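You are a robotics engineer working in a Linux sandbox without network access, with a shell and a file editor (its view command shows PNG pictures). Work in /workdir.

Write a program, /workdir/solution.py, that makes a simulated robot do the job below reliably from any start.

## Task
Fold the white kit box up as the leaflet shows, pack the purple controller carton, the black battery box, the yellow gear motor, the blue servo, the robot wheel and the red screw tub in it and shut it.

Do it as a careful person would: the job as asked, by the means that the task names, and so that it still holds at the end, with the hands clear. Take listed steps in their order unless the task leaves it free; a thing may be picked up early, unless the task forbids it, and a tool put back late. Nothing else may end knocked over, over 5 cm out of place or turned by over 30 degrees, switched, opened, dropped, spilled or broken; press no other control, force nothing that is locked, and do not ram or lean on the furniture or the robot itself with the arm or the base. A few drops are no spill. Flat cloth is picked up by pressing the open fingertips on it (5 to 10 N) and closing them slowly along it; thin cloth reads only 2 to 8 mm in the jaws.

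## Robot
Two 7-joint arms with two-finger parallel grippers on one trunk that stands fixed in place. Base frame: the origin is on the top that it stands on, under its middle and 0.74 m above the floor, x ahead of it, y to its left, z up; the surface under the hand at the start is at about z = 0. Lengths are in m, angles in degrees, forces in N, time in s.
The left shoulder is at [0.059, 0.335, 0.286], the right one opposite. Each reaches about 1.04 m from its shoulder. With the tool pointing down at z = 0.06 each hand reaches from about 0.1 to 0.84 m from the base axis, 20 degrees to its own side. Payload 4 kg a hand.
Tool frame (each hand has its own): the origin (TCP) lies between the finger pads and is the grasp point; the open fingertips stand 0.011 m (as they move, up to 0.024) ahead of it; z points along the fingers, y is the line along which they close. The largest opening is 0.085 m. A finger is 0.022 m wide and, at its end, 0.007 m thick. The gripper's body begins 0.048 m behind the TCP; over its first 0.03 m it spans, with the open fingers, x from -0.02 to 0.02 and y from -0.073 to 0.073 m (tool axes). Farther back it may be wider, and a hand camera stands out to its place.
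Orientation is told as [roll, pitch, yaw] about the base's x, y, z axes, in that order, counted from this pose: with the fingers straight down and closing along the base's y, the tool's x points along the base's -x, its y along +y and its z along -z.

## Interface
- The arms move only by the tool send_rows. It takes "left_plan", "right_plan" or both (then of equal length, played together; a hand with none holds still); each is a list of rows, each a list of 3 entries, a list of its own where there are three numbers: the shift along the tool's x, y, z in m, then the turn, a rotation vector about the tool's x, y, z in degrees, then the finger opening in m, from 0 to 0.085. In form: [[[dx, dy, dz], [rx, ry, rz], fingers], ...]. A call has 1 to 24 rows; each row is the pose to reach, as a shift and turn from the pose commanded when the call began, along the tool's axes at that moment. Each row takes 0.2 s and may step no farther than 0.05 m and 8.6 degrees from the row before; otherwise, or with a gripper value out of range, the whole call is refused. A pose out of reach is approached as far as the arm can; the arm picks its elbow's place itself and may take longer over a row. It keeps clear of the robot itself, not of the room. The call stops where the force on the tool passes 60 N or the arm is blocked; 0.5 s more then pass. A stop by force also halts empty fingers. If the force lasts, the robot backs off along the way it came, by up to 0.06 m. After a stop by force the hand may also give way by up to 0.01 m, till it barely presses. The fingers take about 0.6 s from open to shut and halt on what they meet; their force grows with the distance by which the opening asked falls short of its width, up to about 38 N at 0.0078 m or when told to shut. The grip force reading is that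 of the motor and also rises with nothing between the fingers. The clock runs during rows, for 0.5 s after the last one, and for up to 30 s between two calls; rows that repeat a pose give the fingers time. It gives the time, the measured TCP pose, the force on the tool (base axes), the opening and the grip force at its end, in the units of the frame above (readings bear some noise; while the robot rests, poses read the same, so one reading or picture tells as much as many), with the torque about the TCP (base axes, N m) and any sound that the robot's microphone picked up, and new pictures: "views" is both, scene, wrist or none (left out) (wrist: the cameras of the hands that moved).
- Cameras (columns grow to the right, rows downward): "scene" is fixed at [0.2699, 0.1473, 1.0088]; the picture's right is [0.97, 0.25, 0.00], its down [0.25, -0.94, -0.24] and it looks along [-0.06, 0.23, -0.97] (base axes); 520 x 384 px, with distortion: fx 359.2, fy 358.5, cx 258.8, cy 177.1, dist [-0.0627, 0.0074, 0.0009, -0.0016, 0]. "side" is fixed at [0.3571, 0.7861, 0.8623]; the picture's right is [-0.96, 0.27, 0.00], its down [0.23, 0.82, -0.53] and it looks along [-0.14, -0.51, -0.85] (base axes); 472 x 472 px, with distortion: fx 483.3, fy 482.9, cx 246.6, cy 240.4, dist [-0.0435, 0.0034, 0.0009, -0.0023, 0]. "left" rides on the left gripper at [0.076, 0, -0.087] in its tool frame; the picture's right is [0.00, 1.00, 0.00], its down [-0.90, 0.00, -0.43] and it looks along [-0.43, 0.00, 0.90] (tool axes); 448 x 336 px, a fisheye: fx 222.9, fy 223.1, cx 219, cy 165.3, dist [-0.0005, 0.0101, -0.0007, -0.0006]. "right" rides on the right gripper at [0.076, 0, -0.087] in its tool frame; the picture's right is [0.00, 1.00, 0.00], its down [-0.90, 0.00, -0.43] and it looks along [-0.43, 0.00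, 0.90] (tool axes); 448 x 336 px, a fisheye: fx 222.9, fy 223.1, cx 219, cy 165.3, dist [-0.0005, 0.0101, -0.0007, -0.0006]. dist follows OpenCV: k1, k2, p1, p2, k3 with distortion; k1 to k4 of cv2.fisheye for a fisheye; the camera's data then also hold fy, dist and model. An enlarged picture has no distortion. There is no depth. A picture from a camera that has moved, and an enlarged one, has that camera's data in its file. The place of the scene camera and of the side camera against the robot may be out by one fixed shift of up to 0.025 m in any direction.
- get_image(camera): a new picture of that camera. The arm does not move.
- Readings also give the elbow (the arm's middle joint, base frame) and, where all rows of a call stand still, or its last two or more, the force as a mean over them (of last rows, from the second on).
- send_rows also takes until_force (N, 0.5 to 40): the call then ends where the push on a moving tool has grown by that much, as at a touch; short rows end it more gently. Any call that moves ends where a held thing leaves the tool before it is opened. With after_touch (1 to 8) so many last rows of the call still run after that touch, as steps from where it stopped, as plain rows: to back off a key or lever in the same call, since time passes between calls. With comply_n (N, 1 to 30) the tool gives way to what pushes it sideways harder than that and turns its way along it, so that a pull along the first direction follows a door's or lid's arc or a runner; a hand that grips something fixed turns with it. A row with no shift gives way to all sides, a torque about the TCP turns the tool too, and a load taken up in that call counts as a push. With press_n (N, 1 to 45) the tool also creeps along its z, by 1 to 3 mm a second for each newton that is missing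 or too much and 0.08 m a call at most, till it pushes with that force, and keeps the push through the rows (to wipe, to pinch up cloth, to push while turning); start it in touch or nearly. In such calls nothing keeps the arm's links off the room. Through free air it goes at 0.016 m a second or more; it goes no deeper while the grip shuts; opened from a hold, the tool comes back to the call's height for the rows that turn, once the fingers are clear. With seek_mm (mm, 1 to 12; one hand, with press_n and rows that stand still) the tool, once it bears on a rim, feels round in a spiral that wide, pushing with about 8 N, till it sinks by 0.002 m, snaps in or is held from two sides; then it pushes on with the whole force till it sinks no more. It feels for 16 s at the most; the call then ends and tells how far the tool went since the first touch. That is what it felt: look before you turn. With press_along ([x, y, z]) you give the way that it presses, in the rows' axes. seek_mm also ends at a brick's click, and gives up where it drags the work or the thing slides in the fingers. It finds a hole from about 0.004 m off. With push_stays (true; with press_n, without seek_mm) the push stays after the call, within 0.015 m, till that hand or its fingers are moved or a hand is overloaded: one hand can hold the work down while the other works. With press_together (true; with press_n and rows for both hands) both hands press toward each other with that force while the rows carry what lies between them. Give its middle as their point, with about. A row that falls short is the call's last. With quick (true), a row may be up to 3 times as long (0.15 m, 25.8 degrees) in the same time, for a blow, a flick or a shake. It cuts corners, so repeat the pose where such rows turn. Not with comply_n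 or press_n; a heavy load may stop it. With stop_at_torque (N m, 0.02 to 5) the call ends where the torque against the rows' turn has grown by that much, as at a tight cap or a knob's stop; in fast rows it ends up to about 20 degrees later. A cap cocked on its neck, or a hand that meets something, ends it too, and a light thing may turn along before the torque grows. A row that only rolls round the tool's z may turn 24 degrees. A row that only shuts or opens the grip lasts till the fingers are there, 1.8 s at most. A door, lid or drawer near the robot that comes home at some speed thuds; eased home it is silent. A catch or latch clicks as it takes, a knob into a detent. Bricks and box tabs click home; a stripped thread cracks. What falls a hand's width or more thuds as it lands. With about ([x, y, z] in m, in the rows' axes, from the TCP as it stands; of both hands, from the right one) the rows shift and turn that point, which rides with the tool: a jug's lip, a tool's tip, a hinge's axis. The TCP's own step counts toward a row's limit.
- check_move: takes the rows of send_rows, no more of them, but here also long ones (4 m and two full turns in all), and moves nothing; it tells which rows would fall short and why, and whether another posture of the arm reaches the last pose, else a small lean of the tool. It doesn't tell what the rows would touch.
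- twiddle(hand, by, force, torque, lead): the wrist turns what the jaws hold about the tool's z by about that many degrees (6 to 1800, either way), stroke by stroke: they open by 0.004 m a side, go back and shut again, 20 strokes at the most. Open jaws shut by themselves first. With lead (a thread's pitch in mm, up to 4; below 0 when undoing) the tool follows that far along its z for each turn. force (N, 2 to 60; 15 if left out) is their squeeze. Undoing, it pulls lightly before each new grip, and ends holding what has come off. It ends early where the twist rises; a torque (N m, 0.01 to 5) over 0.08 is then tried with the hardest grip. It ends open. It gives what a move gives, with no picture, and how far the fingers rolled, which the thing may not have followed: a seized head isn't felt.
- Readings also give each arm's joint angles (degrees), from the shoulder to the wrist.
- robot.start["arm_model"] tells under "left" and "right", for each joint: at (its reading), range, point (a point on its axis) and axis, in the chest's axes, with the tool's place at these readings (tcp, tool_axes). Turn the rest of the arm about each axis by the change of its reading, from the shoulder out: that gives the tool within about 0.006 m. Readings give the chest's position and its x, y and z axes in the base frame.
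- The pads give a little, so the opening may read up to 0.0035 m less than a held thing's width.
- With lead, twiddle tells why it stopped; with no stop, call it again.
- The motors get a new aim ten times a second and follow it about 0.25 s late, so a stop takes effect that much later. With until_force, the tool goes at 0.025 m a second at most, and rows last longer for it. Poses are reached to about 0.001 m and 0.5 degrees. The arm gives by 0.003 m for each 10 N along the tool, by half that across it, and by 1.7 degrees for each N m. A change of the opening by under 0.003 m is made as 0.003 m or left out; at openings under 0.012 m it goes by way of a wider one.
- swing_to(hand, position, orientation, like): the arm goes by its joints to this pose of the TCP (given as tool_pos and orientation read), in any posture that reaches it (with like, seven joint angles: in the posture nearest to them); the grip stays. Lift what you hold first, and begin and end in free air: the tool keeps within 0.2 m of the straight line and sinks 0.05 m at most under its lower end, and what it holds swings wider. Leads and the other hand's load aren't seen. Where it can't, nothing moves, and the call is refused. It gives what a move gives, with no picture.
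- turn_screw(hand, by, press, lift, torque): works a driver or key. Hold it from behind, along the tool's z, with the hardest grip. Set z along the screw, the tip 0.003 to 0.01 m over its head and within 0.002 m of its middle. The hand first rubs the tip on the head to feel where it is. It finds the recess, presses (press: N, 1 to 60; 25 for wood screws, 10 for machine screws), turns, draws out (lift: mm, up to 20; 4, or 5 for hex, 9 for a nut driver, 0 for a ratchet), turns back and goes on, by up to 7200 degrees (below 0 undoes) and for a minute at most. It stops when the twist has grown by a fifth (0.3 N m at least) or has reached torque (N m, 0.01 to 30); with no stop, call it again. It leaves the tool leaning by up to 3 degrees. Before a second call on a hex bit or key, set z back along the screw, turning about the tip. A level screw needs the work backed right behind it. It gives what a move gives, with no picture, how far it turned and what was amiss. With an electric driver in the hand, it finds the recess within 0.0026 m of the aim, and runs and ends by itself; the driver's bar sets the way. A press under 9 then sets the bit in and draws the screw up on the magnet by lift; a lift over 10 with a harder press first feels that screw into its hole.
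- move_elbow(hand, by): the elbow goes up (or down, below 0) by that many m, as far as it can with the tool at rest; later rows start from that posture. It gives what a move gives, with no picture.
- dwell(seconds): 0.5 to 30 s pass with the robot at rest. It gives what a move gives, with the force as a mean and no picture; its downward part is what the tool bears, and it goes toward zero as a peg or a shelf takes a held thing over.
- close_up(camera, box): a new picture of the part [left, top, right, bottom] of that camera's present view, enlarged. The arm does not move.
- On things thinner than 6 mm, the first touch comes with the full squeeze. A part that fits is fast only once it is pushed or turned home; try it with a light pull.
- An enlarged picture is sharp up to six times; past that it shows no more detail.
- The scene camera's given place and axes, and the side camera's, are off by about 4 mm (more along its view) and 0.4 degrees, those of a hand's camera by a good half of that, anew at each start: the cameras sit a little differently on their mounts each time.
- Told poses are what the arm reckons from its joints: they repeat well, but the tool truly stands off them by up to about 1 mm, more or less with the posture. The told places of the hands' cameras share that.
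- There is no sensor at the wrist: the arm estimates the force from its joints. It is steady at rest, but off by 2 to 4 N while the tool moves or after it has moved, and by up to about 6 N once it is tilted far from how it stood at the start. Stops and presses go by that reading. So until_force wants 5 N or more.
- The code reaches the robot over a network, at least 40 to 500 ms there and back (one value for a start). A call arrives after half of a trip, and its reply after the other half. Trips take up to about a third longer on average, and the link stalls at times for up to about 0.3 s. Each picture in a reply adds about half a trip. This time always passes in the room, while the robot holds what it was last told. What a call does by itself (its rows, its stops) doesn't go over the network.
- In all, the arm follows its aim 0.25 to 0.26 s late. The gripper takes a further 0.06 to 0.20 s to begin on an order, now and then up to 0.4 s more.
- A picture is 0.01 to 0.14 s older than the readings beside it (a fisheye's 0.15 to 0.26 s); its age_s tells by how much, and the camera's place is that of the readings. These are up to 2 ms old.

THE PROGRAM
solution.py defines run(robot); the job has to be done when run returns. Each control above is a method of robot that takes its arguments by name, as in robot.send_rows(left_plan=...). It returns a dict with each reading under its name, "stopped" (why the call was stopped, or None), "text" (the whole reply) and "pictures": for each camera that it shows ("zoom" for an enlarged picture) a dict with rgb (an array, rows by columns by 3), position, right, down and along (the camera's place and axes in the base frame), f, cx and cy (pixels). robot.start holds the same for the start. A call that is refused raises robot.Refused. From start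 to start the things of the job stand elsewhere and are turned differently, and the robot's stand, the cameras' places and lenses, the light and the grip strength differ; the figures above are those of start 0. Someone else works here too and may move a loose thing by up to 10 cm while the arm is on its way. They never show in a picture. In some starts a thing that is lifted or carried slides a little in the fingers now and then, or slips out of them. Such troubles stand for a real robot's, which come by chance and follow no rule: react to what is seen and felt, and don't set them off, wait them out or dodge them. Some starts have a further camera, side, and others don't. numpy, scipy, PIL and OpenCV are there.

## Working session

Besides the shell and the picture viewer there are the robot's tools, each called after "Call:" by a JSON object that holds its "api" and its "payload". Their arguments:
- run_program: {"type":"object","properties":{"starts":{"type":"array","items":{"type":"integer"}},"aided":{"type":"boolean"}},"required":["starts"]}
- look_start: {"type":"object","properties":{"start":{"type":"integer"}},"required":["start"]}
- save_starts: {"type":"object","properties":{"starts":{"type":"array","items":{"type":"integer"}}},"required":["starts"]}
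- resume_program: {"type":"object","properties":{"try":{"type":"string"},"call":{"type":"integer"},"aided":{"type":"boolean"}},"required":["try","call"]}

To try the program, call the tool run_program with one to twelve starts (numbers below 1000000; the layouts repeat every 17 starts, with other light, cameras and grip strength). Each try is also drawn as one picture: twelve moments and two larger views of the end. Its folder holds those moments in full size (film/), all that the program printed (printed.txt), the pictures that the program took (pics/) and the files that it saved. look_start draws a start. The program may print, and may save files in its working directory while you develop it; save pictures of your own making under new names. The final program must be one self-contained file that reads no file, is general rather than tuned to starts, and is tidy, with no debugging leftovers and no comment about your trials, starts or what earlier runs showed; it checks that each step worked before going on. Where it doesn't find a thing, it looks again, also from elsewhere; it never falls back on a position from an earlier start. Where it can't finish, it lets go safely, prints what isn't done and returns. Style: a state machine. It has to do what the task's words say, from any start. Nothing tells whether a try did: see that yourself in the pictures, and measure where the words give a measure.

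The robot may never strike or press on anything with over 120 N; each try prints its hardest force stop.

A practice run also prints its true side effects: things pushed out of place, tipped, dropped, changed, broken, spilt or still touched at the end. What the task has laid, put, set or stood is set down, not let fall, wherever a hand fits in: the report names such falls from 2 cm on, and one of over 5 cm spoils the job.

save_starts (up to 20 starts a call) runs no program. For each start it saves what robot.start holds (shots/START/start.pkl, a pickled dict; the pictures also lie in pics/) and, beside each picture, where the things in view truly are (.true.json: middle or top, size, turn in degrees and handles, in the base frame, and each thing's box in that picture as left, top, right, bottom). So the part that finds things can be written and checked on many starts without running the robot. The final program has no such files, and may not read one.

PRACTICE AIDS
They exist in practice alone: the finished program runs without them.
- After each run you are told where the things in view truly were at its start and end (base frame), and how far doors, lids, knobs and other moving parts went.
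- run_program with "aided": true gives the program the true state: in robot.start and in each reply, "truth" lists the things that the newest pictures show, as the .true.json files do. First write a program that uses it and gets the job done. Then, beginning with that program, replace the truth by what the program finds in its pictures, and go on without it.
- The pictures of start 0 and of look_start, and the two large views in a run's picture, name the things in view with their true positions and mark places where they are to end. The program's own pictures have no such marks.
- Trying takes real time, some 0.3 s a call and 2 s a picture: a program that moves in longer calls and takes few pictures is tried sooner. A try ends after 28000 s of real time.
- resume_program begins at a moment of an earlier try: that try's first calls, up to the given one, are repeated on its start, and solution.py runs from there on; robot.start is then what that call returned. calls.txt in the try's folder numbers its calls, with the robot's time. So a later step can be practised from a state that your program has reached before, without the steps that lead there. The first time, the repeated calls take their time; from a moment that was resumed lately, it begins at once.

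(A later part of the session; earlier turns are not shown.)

Call:
{"api": "run_program", "payload": {"starts": [2,3,10,12], "aided": true}}

```text
start 2: the program ran to its end; ended at 659 s after 376 calls; force stops 0; side effects: kit tray was pushed out of place; picture: runs/041_start2/film.png
truly, at the start (base frame, m): white kit box middle [0.327, 0.381, 0.001], turned 117.0 degrees; purple controller carton middle [0.62, 0.603, 0.013], turned -132.0 degrees; white kit box inside top [0.326, 0.381, 0.002], turned 117.0 degrees; black battery box middle [0.561, 0.539, 0.013], turned -135.0 degrees; yellow gear motor middle [0.564, 0.655, 0.014], turned -131.0 degrees; blue servo middle [0.506, 0.589, 0.012], turned -134.0 degrees; robot wheel middle [0.508, 0.706, 0.013], turned -130.0 degrees; red screw tub middle [0.449, 0.642, 0.014], turned -133.0 degrees; goods tray middle [0.535, 0.623, 0.005], turned -133.0 degrees; box leaflet middle [0.534, 0.149, 0.133], turned -132.0 degrees; white kit box right front ear middle [0.359, 0.541, 0.001], turned to -0.0 degrees (shut 90.0, open 0.0); white kit box inner wall middle [0.468, 0.454, 0.001], turned to -0.0 degrees (shut 90.0, open 0.0); white kit box wall top middle [0.443, 0.441, 0.001], turned to -0.0 degrees (shut 90.0, open 0.0); white kit box front wall middle [0.417, 0.428, 0.001], turned to -0.0 degrees (shut 90.0, open 0.0); white kit box left back ear middle [0.297, 0.222, 0.001], turned to 0.0 degrees (shut 90.0, open 0.0); white kit box left lid wing middle [0.202, 0.183, 0.001], turned to 0.0 degrees (shut 90.0, open 0.0)
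truly, at the end (base frame, m): white kit box middle [0.608, 0.717, 0.001], turned 158.0 degrees; purple controller carton middle [0.572, 0.761, 0.011], turned -114.0 degrees; white kit box inside top [0.607, 0.716, 0.002], turned 158.0 degrees; black battery box middle [0.599, 0.688, 0.011], turned -110.0 degrees; yellow gear motor middle [0.616, 0.753, 0.012], turned -115.0 degrees; blue servo middle [0.554, 0.708, 0.01], turned -112.0 degrees; robot wheel middle [0.659, 0.725, 0.011], turned -137.0 degrees; red screw tub middle [0.643, 0.672, 0.012], turned -162.0 degrees; white kit box right side middle [0.514, 0.756, 0.028], turned to 89.6 degrees (shut 90.0, open 0.0); white kit box wall top middle [0.635, 0.784, 0.054], turned to 84.8 degrees (shut 90.0, open 0.0); white kit box inner wall middle [0.634, 0.782, 0.028], turned to 94.4 degrees (shut 90.0, open 0.0); white kit box front wall middle [0.636, 0.787, 0.028], turned to 89.5 degrees (shut 90.0, open 0.0); white kit box right back ear middle [0.513, 0.679, 0.027], turned to 91.3 degrees (shut 90.0, open 0.0); goods tray middle [0.638, 0.889, 0.005], turned -112.0 degrees; white kit box back wall middle [0.57, 0.625, 0.01], turned to 18.7 degrees (shut 90.0, open 0.0); white kit box right lid wing middle [0.446, 0.579, 0.061], turned to 91.7 degrees (shut 90.0, open 0.0)
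truly, parts that move: white kit box right front ear turns from 90 (shut) to 0 (open) degrees: -0 at the start, -76.2 to 172 on the way, 89.6 at the end; white kit box inner wall turns from 90 (shut) to 0 (open) degrees: -0 at the start, -0 to 95.7 on the way, 94.4 at the end; white kit box wall top turns from 90 (shut) to 0 (open) degrees: -0 at the start, -0 to 101.5 on the way, 84.8 at the end; white kit box front wall turns from 90 (shut) to 0 (open) degrees: -0 at the start, -0 to 90.4 on the way, 89.5 at the end; white kit box left back ear turns from 90 (shut) to 0 (open) degrees: 0 at the start, -72.7 to 172 on the way, 92.1 at the end; white kit box left lid wing turns from 90 (shut) to 0 (open) degrees: 0 at the start, 0 to 172 on the way, 91.7 at the end; white kit box back wall turns from 90 (shut) to 0 (open) degrees: -0 at the start, -0.2 to 61 on the way, 18.7 at the end; white kit box left side turns from 90 (shut) to 0 (open) degrees: 0 at the start, 0 to 163.5 on the way, 89 at the end

start 3: the program ran to its end; ended at 771 s after 369 calls; force stops 0; side effects: none; picture: runs/041_start3/film.png
truly, at the start (base frame, m): white kit box middle [0.293, 0.362, 0.001], turned 130.0 degrees; purple controller carton middle [0.611, 0.609, 0.013], turned -147.0 degrees; white kit box inside top [0.292, 0.362, 0.002], turned 130.0 degrees; black battery box middle [0.536, 0.562, 0.013], turned -150.0 degrees; yellow gear motor middle [0.571, 0.673, 0.014], turned -146.0 degrees; blue servo middle [0.497, 0.625, 0.012], turned -149.0 degrees; robot wheel middle [0.531, 0.738, 0.013], turned -145.0 degrees; red screw tub middle [0.456, 0.691, 0.014], turned -148.0 degrees; goods tray middle [0.533, 0.65, 0.005], turned -148.0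 degrees; box leaflet middle [0.509, 0.189, 0.133], turned -128.0 degrees; white kit box inner wall middle [0.414, 0.464, 0.001], turned to -0.0 degrees (shut 90.0, open 0.0); white kit box right front ear middle [0.289, 0.525, 0.001], turned to -0.0 degrees (shut 90.0, open 0.0); white kit box wall top middle [0.392, 0.446, 0.001], turned to -0.0 degrees (shut 90.0, open 0.0); white kit box front wall middle [0.37, 0.427, 0.001], turned to -0.0 degrees (shut 90.0, open 0.0); white kit box left back ear middle [0.297, 0.2, 0.001], turned to 0.0 degrees (shut 90.0, open 0.0); white kit box left lid wing middle [0.214, 0.142, 0.001], turned to 0.0 degrees (shut 90.0, open 0.0)
truly, at the end (base frame, m): white kit box middle [0.41, 0.443, 0.001], turned 140.0 degrees; white kit box wall top middle [0.457, 0.498, 0.054], turned to 90.2 degrees (shut 90.0, open 0.0); white kit box lid middle [0.407, 0.439, 0.057], turned to 90.0 degrees (shut 90.0, open 0.0); white kit box lid flap middle [0.453, 0.493, 0.037], turned to 89.6 degrees (shut 90.0, open 0.0); white kit box inner wall middle [0.455, 0.496, 0.028], turned to 89.0 degrees (shut 90.0, open 0.0); white kit box front wall middle [0.458, 0.5, 0.028], turned to 89.5 degrees (shut 90.0, open 0.0); white kit box left lid wing middle [0.483, 0.379, 0.036], turned to 92.7 degrees (shut 90.0, open 0.0); white kit box left side middle [0.487, 0.377, 0.028], turned to 89.3 degrees (shut 90.0, open 0.0); white kit box right lid wing middle [0.336, 0.504, 0.036], turned to 92.6 degrees (shut 90.0, open 0.0); white kit box left back ear middle [0.42, 0.342, 0.028], turned to 93.1 degrees (shut 90.0, open 0.0); white kit box back wall middle [0.361, 0.385, 0.028], turned to 88.0 degrees (shut 90.0, open 0.0); white kit box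 right side middle [0.333, 0.508, 0.028], turned to 89.7 degrees (shut 90.0, open 0.0); goods tray middle [0.534, 0.652, 0.005], turned -147.0 degrees; box leaflet middle [0.509, 0.189, 0.133], turned -128.0 degrees; yellow polishing cloth middle [0.766, 0.45, 0.018], its own corners [[0.804, 0.384, 0.001], [0.874, 0.433, 0.007], [0.69, 0.494, 0.001], [0.671, 0.368, 0.001]], 29% lying open
truly, parts that move: white kit box inner wall turns from 90 (shut) to 0 (open) degrees: -0 at the start, -0 to 89 on the way, 89 at the end; white kit box right front ear turns from 90 (shut) to 0 (open) degrees: -0 at the start, -75.7 to 172 on the way, 89.6 at the end; white kit box wall top turns from 90 (shut) to 0 (open) degrees: -0 at the start, -0 to 100.7 on the way, 90.2 at the end; white kit box front wall turns from 90 (shut) to 0 (open) degrees: -0 at the start, -0 to 90 on the way, 89.5 at the end; white kit box left back ear turns from 90 (shut) to 0 (open) degrees: 0 at the start, -77.8 to 172 on the way, 93.1 at the end; white kit box left lid wing turns from 90 (shut) to 0 (open) degrees: 0 at the start, 0 to 172 on the way, 92.7 at the end; white kit box back wall turns from 90 (shut) to 0 (open) degrees: -0 at the start, -0.2 to 90.7 on the way, 88 at the end; white kit box left side turns from 90 (shut) to 0 (open) degrees: 0 at the start, 0 to 164 on the way, 89.3 at the end

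start 10: the program ran to its end; ended at 562 s after 269 calls; force stops 1, the hardest at 65 N; side effects: kit box front is still touched; kit box roll is still touched; kit box inner is still touched; kit box back is still touched; picture: runs/041_start10/film.png
truly, at the start (base frame, m): white kit box middle [0.141, 0.177, 0.001], turned -12.0 degrees; purple controller carton middle [0.115, -0.169, 0.013], turned 89.0 degrees; white kit box inside top [0.141, 0.178, 0.002], turned -12.0 degrees; black battery box middle [0.118, -0.081, 0.013], turned 86.0 degrees; yellow gear motor middle [0.191, -0.172, 0.014], turned 90.0 degrees; blue servo middle [0.192, -0.084, 0.012], turned 87.0 degrees; robot wheel middle [0.267, -0.175, 0.013], turned 91.0 degrees; red screw tub middle [0.27, -0.087, 0.014], turned 88.0 degrees; white kit box right front ear middle [0.244, 0.051, 0.001], turned to -0.0 degrees (shut 90.0, open 0.0); white kit box right side middle [0.265, 0.15, 0.001], turned to 0.0 degrees (shut 90.0, open 0.0); white kit box right back ear middle [0.286, 0.249, 0.001], turned to 0.0 degrees (shut 90.0, open 0.0); white kit box front wall middle [0.119, 0.078, 0.001], turned to -0.0 degrees (shut 90.0, open 0.0); white kit box wall top middle [0.113, 0.05, 0.001], turned to -0.0 degrees (shut 90.0, open 0.0); white kit box inner wall middle [0.107, 0.022, 0.001], turned to -0.0 degrees (shut 90.0, open 0.0); goods tray middle [0.193, -0.128, 0.005], turned 88.0 degrees; white kit box right lid wing middle [0.298, 0.35, 0.001], turned to 0.0 degrees (shut 90.0, open 0.0)
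truly, at the end (base frame, m): white kit box middle [0.202, 0.465, 0.07], turned -173.0 degrees; purple controller carton middle [0.115, -0.169, 0.013], turned 89.0 degrees; white kit box inside top [0.202, 0.464, 0.07], turned -173.0 degrees; black battery box middle [0.118, -0.081, 0.013], turned 86.0 degrees; yellow gear motor middle [0.191, -0.172, 0.014], turned 90.0 degrees; blue servo middle [0.192, -0.084, 0.012], turned 87.0 degrees; robot wheel middle [0.267, -0.175, 0.013], turned 91.0 degrees; red screw tub middle [0.27, -0.087, 0.014], turned 88.0 degrees; white kit box front wall middle [0.198, 0.545, 0.13], turned to 19.6 degrees (shut 90.0, open 0.0); white kit box inner wall middle [0.201, 0.538, 0.155], turned to 123.7 degrees (shut 90.0, open 0.0); white kit box wall top middle [0.198, 0.562, 0.153], turned to 3.4 degrees (shut 90.0, open 0.0); white kit box left front ear middle [0.274, 0.525, 0.128], turned to 79.5 degrees (shut 90.0, open 0.0); white kit box right front ear middle [0.129, 0.504, 0.139], turned to 88.3 degrees (shut 90.0, open 0.0); white kit box right back ear middle [0.136, 0.382, 0.062], turned to 92.8 degrees (shut 90.0, open 0.0); white kit box back wall middle [0.208, 0.376, 0.026], turned to 24.1 degrees (shut 90.0, open 0.0); white kit box left back ear middle [0.282, 0.399, 0.048], turned to 92.4 degrees (shut 90.0, open 0.0)
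truly, parts that move: white kit box right front ear turns from 90 (shut) to 0 (open) degrees: -0 at the start, -74.2 to 172.1 on the way, 88.3 at the end; white kit box right side turns from 90 (shut) to 0 (open) degrees: 0 at the start, 0 to 164.5 on the way, 87.3 at the end; white kit box right back ear turns from 90 (shut) to 0 (open) degrees: 0 at the start, -80.3 to 172 on the way, 92.8 at the end; white kit box front wall turns from 90 (shut) to 0 (open) degrees: -0 at the start, -3.3 to 94.2 on the way, 19.6 at the end; white kit box wall top turns from 90 (shut) to 0 (open) degrees: -0 at the start, -1 to 43.8 on the way, 3.4 at the end; white kit box inner wall turns from 90 (shut) to 0 (open) degrees: -0 at the start, -0.3 to 123.7 on the way, 123.7 at the end; white kit box right lid wing turns from 90 (shut) to 0 (open) degrees: 0 at the start, 0 to 0 on the way, 0 at the end; white kit box back wall turns from 90 (shut) to 0 (open) degrees: -0 at the start, -3.8 to 44 on the way, 24.1 at the end

start 12: the program ran to its end; ended at 735 s after 247 calls; force stops 0; side effects: none; picture: runs/041_start12/film.png
truly, at the start (base frame, m): white kit box middle [0.108, 0.122, 0.001], turned 124.0 degrees; purple controller carton middle [0.405, 0.376, 0.013], turned -133.0 degrees; white kit box inside top [0.107, 0.121, 0.002], turned 124.0 degrees; black battery box middle [0.344, 0.313, 0.013], turned -136.0 degrees; yellow gear motor middle [0.35, 0.429, 0.014], turned -132.0 degrees; blue servo middle [0.291, 0.364, 0.012], turned -135.0 degrees; robot wheel middle [0.295, 0.482, 0.013], turned -131.0 degrees; red screw tub middle [0.234, 0.418, 0.014], turned -134.0 degrees; goods tray middle [0.32, 0.397, 0.005], turned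 -134.0 degrees; box leaflet middle [0.257, -0.102, 0.133], turned -146.0 degrees; white kit box left front ear middle [0.264, 0.073, 0.001], turned to -0.0 degrees (shut 90.0, open 0.0); white kit box left side middle [0.18, 0.016, 0.001], turned to 0.0 degrees (shut 90.0, open 0.0); white kit box inner wall middle [0.24, 0.211, 0.001], turned to -0.0 degrees (shut 90.0, open 0.0); white kit box wall top middle [0.216, 0.195, 0.001], turned to -0.0 degrees (shut 90.0, open 0.0); white kit box front wall middle [0.192, 0.179, 0.001], turned to -0.0 degrees (shut 90.0, open 0.0); white kit box right front ear middle [0.121, 0.284, 0.001], turned to -0.0 degrees (shut 90.0, open 0.0)
truly, at the end (base frame, m): white kit box middle [-0.204, -0.193, 0.001], turned 117.0 degrees; purple controller carton middle [0.405, 0.376, 0.013], turned -133.0 degrees; white kit box inside top [-0.205, -0.193, 0.002], turned 117.0 degrees; black battery box middle [0.344, 0.313, 0.013], turned -136.0 degrees; yellow gear motor middle [0.35, 0.429, 0.014], turned -132.0 degrees; blue servo middle [0.291, 0.364, 0.012], turned -135.0 degrees; robot wheel middle [0.295, 0.482, 0.013], turned -131.0 degrees; red screw tub middle [0.234, 0.418, 0.014], turned -134.0 degrees; white kit box right side middle [-0.25, -0.102, 0.028], turned to 88.7 degrees (shut 90.0, open 0.0); white kit box right front ear middle [-0.175, -0.096, 0.028], turned to 94.6 degrees (shut 90.0, open 0.0); white kit box right back ear middle [-0.299, -0.16, 0.028], turned to 94.5 degrees (shut 90.0, open 0.0); white kit box front wall middle [-0.114, -0.146, 0.001], turned to 0.0 degrees (shut 90.0, open 0.0); white kit box back wall middle [-0.293, -0.239, 0.001], turned to -0.0 degrees (shut 90.0, open 0.0);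 white kit box wall top middle [-0.088, -0.133, 0.001], turned to 0.7 degrees (shut 90.0, open 0.0); white kit box left front ear middle [-0.107, -0.225, 0.028], turned to 92.9 degrees (shut 90.0, open 0.0); white kit box left back ear middle [-0.232, -0.29, 0.028], turned to 94.1 degrees (shut 90.0, open 0.0)
truly, parts that move: white kit box left front ear turns from 90 (shut) to 0 (open) degrees: -0 at the start, -76.6 to 172 on the way, 92.9 at the end; white kit box left side turns from 90 (shut) to 0 (open) degrees: 0 at the start, 0 to 165.3 on the way, 87.9 at the end; white kit box inner wall turns from 90 (shut) to 0 (open) degrees: -0 at the start, -0 to 0.7 on the way, 0.6 at the end; white kit box wall top turns from 90 (shut) to 0 (open) degrees: -0 at the start, -0.1 to 0.8 on the way, 0.7 at the end; white kit box front wall turns from 90 (shut) to 0 (open) degrees: -0 at the start, -0.4 to 0.6 on the way, 0 at the end; white kit box right front ear turns from 90 (shut) to 0 (open) degrees: -0 at the start, -73.1 to 172 on the way, 94.6 at the end; white kit box back wall turns from 90 (shut) to 0 (open) degrees: -0 at the start, -0.8 to 0.6 on the way, -0 at the end; white kit box right back ear turns from 90 (shut) to 0 (open) degrees: 0 at the start, -78.5 to 172 on the way, 94.5 at the end
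```

```bash
cd /workdir; ./F.sh
```

```text
# runs/041_start10 survey:@0 rs@29 slide:@47 ls@60 lbe@77 rbe@94 lfe@111 slide:@143 rfe@154 fw@171 iw@187 
  stopped send_rows stopped in row 21 (left hand): the held thing left the tool; the commanded pose is now the measured one
  !!-> FAILED fw=51/52 wt=41/17 iw=30/55 lfe=78/86 lbe=74/93 pinch None votes [-5958     0 -2781 -7511]
 iw@203 
  stopped send_rows stopped in row 21 (left hand): the force on the tool passed its limit at 65 N (the readings are from after the stop); the commanded pose is now the measured one
  inner wall: stopped in row 21 (left hand): the force on the tool passed its limit at 65 N (the readings are from after the stop); the commanded pose is now the measured one
 recover:@213 
  !!-> FAILED fw=51/52 wt=44/16 iw=39/65 lfe=79/86 lbe=76/93 pinch None votes [-10698      0  -3456  -9605]
 iw@220 
  stopped send_rows stopped in row 20 (left hand): the held thing left the tool; the commanded pose is now the measured one
  !!-> FAILED fw=60/62 wt=42/7 iw=64/43 lfe=79/85 pinch None votes [-7465 -1798     0 -3898]
 iw@238 
  ?le seen box 206,464,-176 d2.2 err 0.6,-5.5,-0.0 wt=43/7 iw=64/43
  !!-> FAILED fw=51/52 wt=47/26 iw=51/70 lfe=80/86 rfe=101/89 pinch None votes [-8510     0 -1814 -6347]
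 iw@253 
  ?leriscsi seen box 161,465,-163 d1.9 err 39.2,-11.4,9.2 TILT 33 fw=42/20 wt=37/3 iw=18/124 bw=0/24 rfe=100/88
  !!-> FAILED fw=42/20 wt=37/3 iw=18/124 bw=0/24 rfe=100/88 pinch None votes [     0  -5414  -9036 -14556]
 give_up:@269 
  Not done: inner wall, left wing, right wing, tuck flap, purple controller carton, black battery box, yellow gear motor, blue servo, robot wheel, red screw tub, back wall, lid
  END t=561 mo
# runs/041_start12 survey:@0 slide:@33 rs@51 slide:@73 
  move None
 slide:@73 
  move None
 slide:@73 slide:@87 ls@97 lbe@114 rbe@131 rfe@148 lfe@165 slide:@182 slide:@192 slide:@200 fw@208 
  front wall: no free way for the arms
 recover:@208 fw@211 
  front wall: no free way for the arms
 recover:@211 fw@214 
  front wall: no free way for the arms
 recover:@214 fw@217 
  front wall: no free way for the arms
 recover:@217 fw@220 
  front wall: no free way for the arms
 recover:@220 fw@223 
  front wall: no free way for the arms
 recover:@223 fw@226 
  front wall: no free way for the arms
 recover:@226 fw@229 
  front wall: no free way for the arms
 recover:@229 fw@232 
  front wall: no free way for the arms
 recover:@232 fw@235 
  front wall: no free way for the arms
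 recover:@235 fw@238 
  front wall: no free way for the arms
 recover:@238 fw@241 
  front wall: no free way for the arms
 recover:@241 fw@244 
  front wall: no free way for the arms
 recover:@244 fw@247 
  front wall: no free way for the arms
 give_up:@247 
  Not done: front wall, inner wall, left wing, right wing, tuck flap, purple controller carton, black battery box, yellow gear motor, blue servo, robot wheel, red screw tub, back wall, lid
  END t=578 mo
# runs/041_start2 survey:@0 rs@30 ls@48 
  !!-> FAILED ls=0/0 lfe=-1/0 lbe=-1/0 pinch None votes [    0 -2296 -3365 -3954 -3313 -6264 -4147]
 ls@64 rfe@79 lbe@96 lfe@113 rbe@130 
  !!-> FAILED rbe=10/12 pinch 0.0069 votes [-1621  -492     0  -140  -687 -1026  -782]
 rbe@148 fw@165 iw@181 lw@196 slide:@212 tf@221 rw@236 seek:@252 +rst@257 +bbb@269 +bs@281 +pcc@293 +ygm@305 +rw@317 count:@329 bw@334 l@347 
  ?leriscsi seen box 609,721,-22 d2.2 err -0.2,4.4,179.9
  ?lescsi seen box 609,720,-22 d1.5 err -0.2,4.0,179.8 wt=14/85 iw=67/94 bw=42/19
  !!-> FAILED wt=15/85 iw=67/94 bw=4/19 ld=1/? tf=60/? pinch None votes [     0  -1299 -10283 -36336 -40010 -36297 -35572]
 slide:@376 
  move None
 slide:@376 
  move None
 slide:@376 
  move None
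 slide:@376 
  move None
 slide:@376 
  move None
 slide:@376 
  move None
 slide:@376 
  move None
 slide:@376 
  move None
 give_up:@376 
  Not done: lid
  END t=658 mo
# runs/041_start3 survey:@0 rs@33 ls@51 lbe@67 rfe@84 slide:@101 lfe@110 rbe@127 fw@145 iw@161 
  sound click, click
 lw@178 
  !!-> FAILED lw=6/7 rbe=94/100 pinch None votes [    0  -827 -3472 -6383 -8162 -7734]
 lw@194 slide:@209 tf@218 rw@234 seek:@250 +rw@255 +ygm@267 +pcc@279 +bbb@291 +rst@303 seek:@308 +rst@313 +bs@325 count:@337 bw@342 l@355 
  The box is folded, packed and shut.
  END t=769 mo
```

```bash
cd /workdir && ls && wc -l src/*.py dev.py
```

```text
C.sh
F.sh
L.sh
base.py
dev.py
devmodel.py
devroom.py
e1.py
e10.py
e11.py
e12.py
e13.py
e14.py
e15.py
e16.py
e17.py
e18.py
e19.py
e2.py
e20.py
e21.py
e2b.py
e3.py
e4.py
e5.py
e6.py
e7.py
e8.py
e9.py
geo0.py
ld.py
lib.py
mk.sh
mos.py
o1.txt
o2.txt
pics
runs
s1.py
s2.py
s3.py
s4.py
sheet.py
shots
solution.py
src
src_bak1
start0
t1.py
t2.py
t3.py
t4.py
t5.py
t6.py
top.py
v
v1.py
v2.py
v3.py
v4.py
   195 src/10_geometry.py
   377 src/20_planner.py
   258 src/30_strokes.py
    74 src/33_steps.py
   157 src/35_placing.py
   243 src/37_pictures.py
   145 src/38_tracking.py
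   179 src/39_room.py
   158 src/40_motion.py
   357 src/50_job.py
    72 dev.py
  2215 total
```

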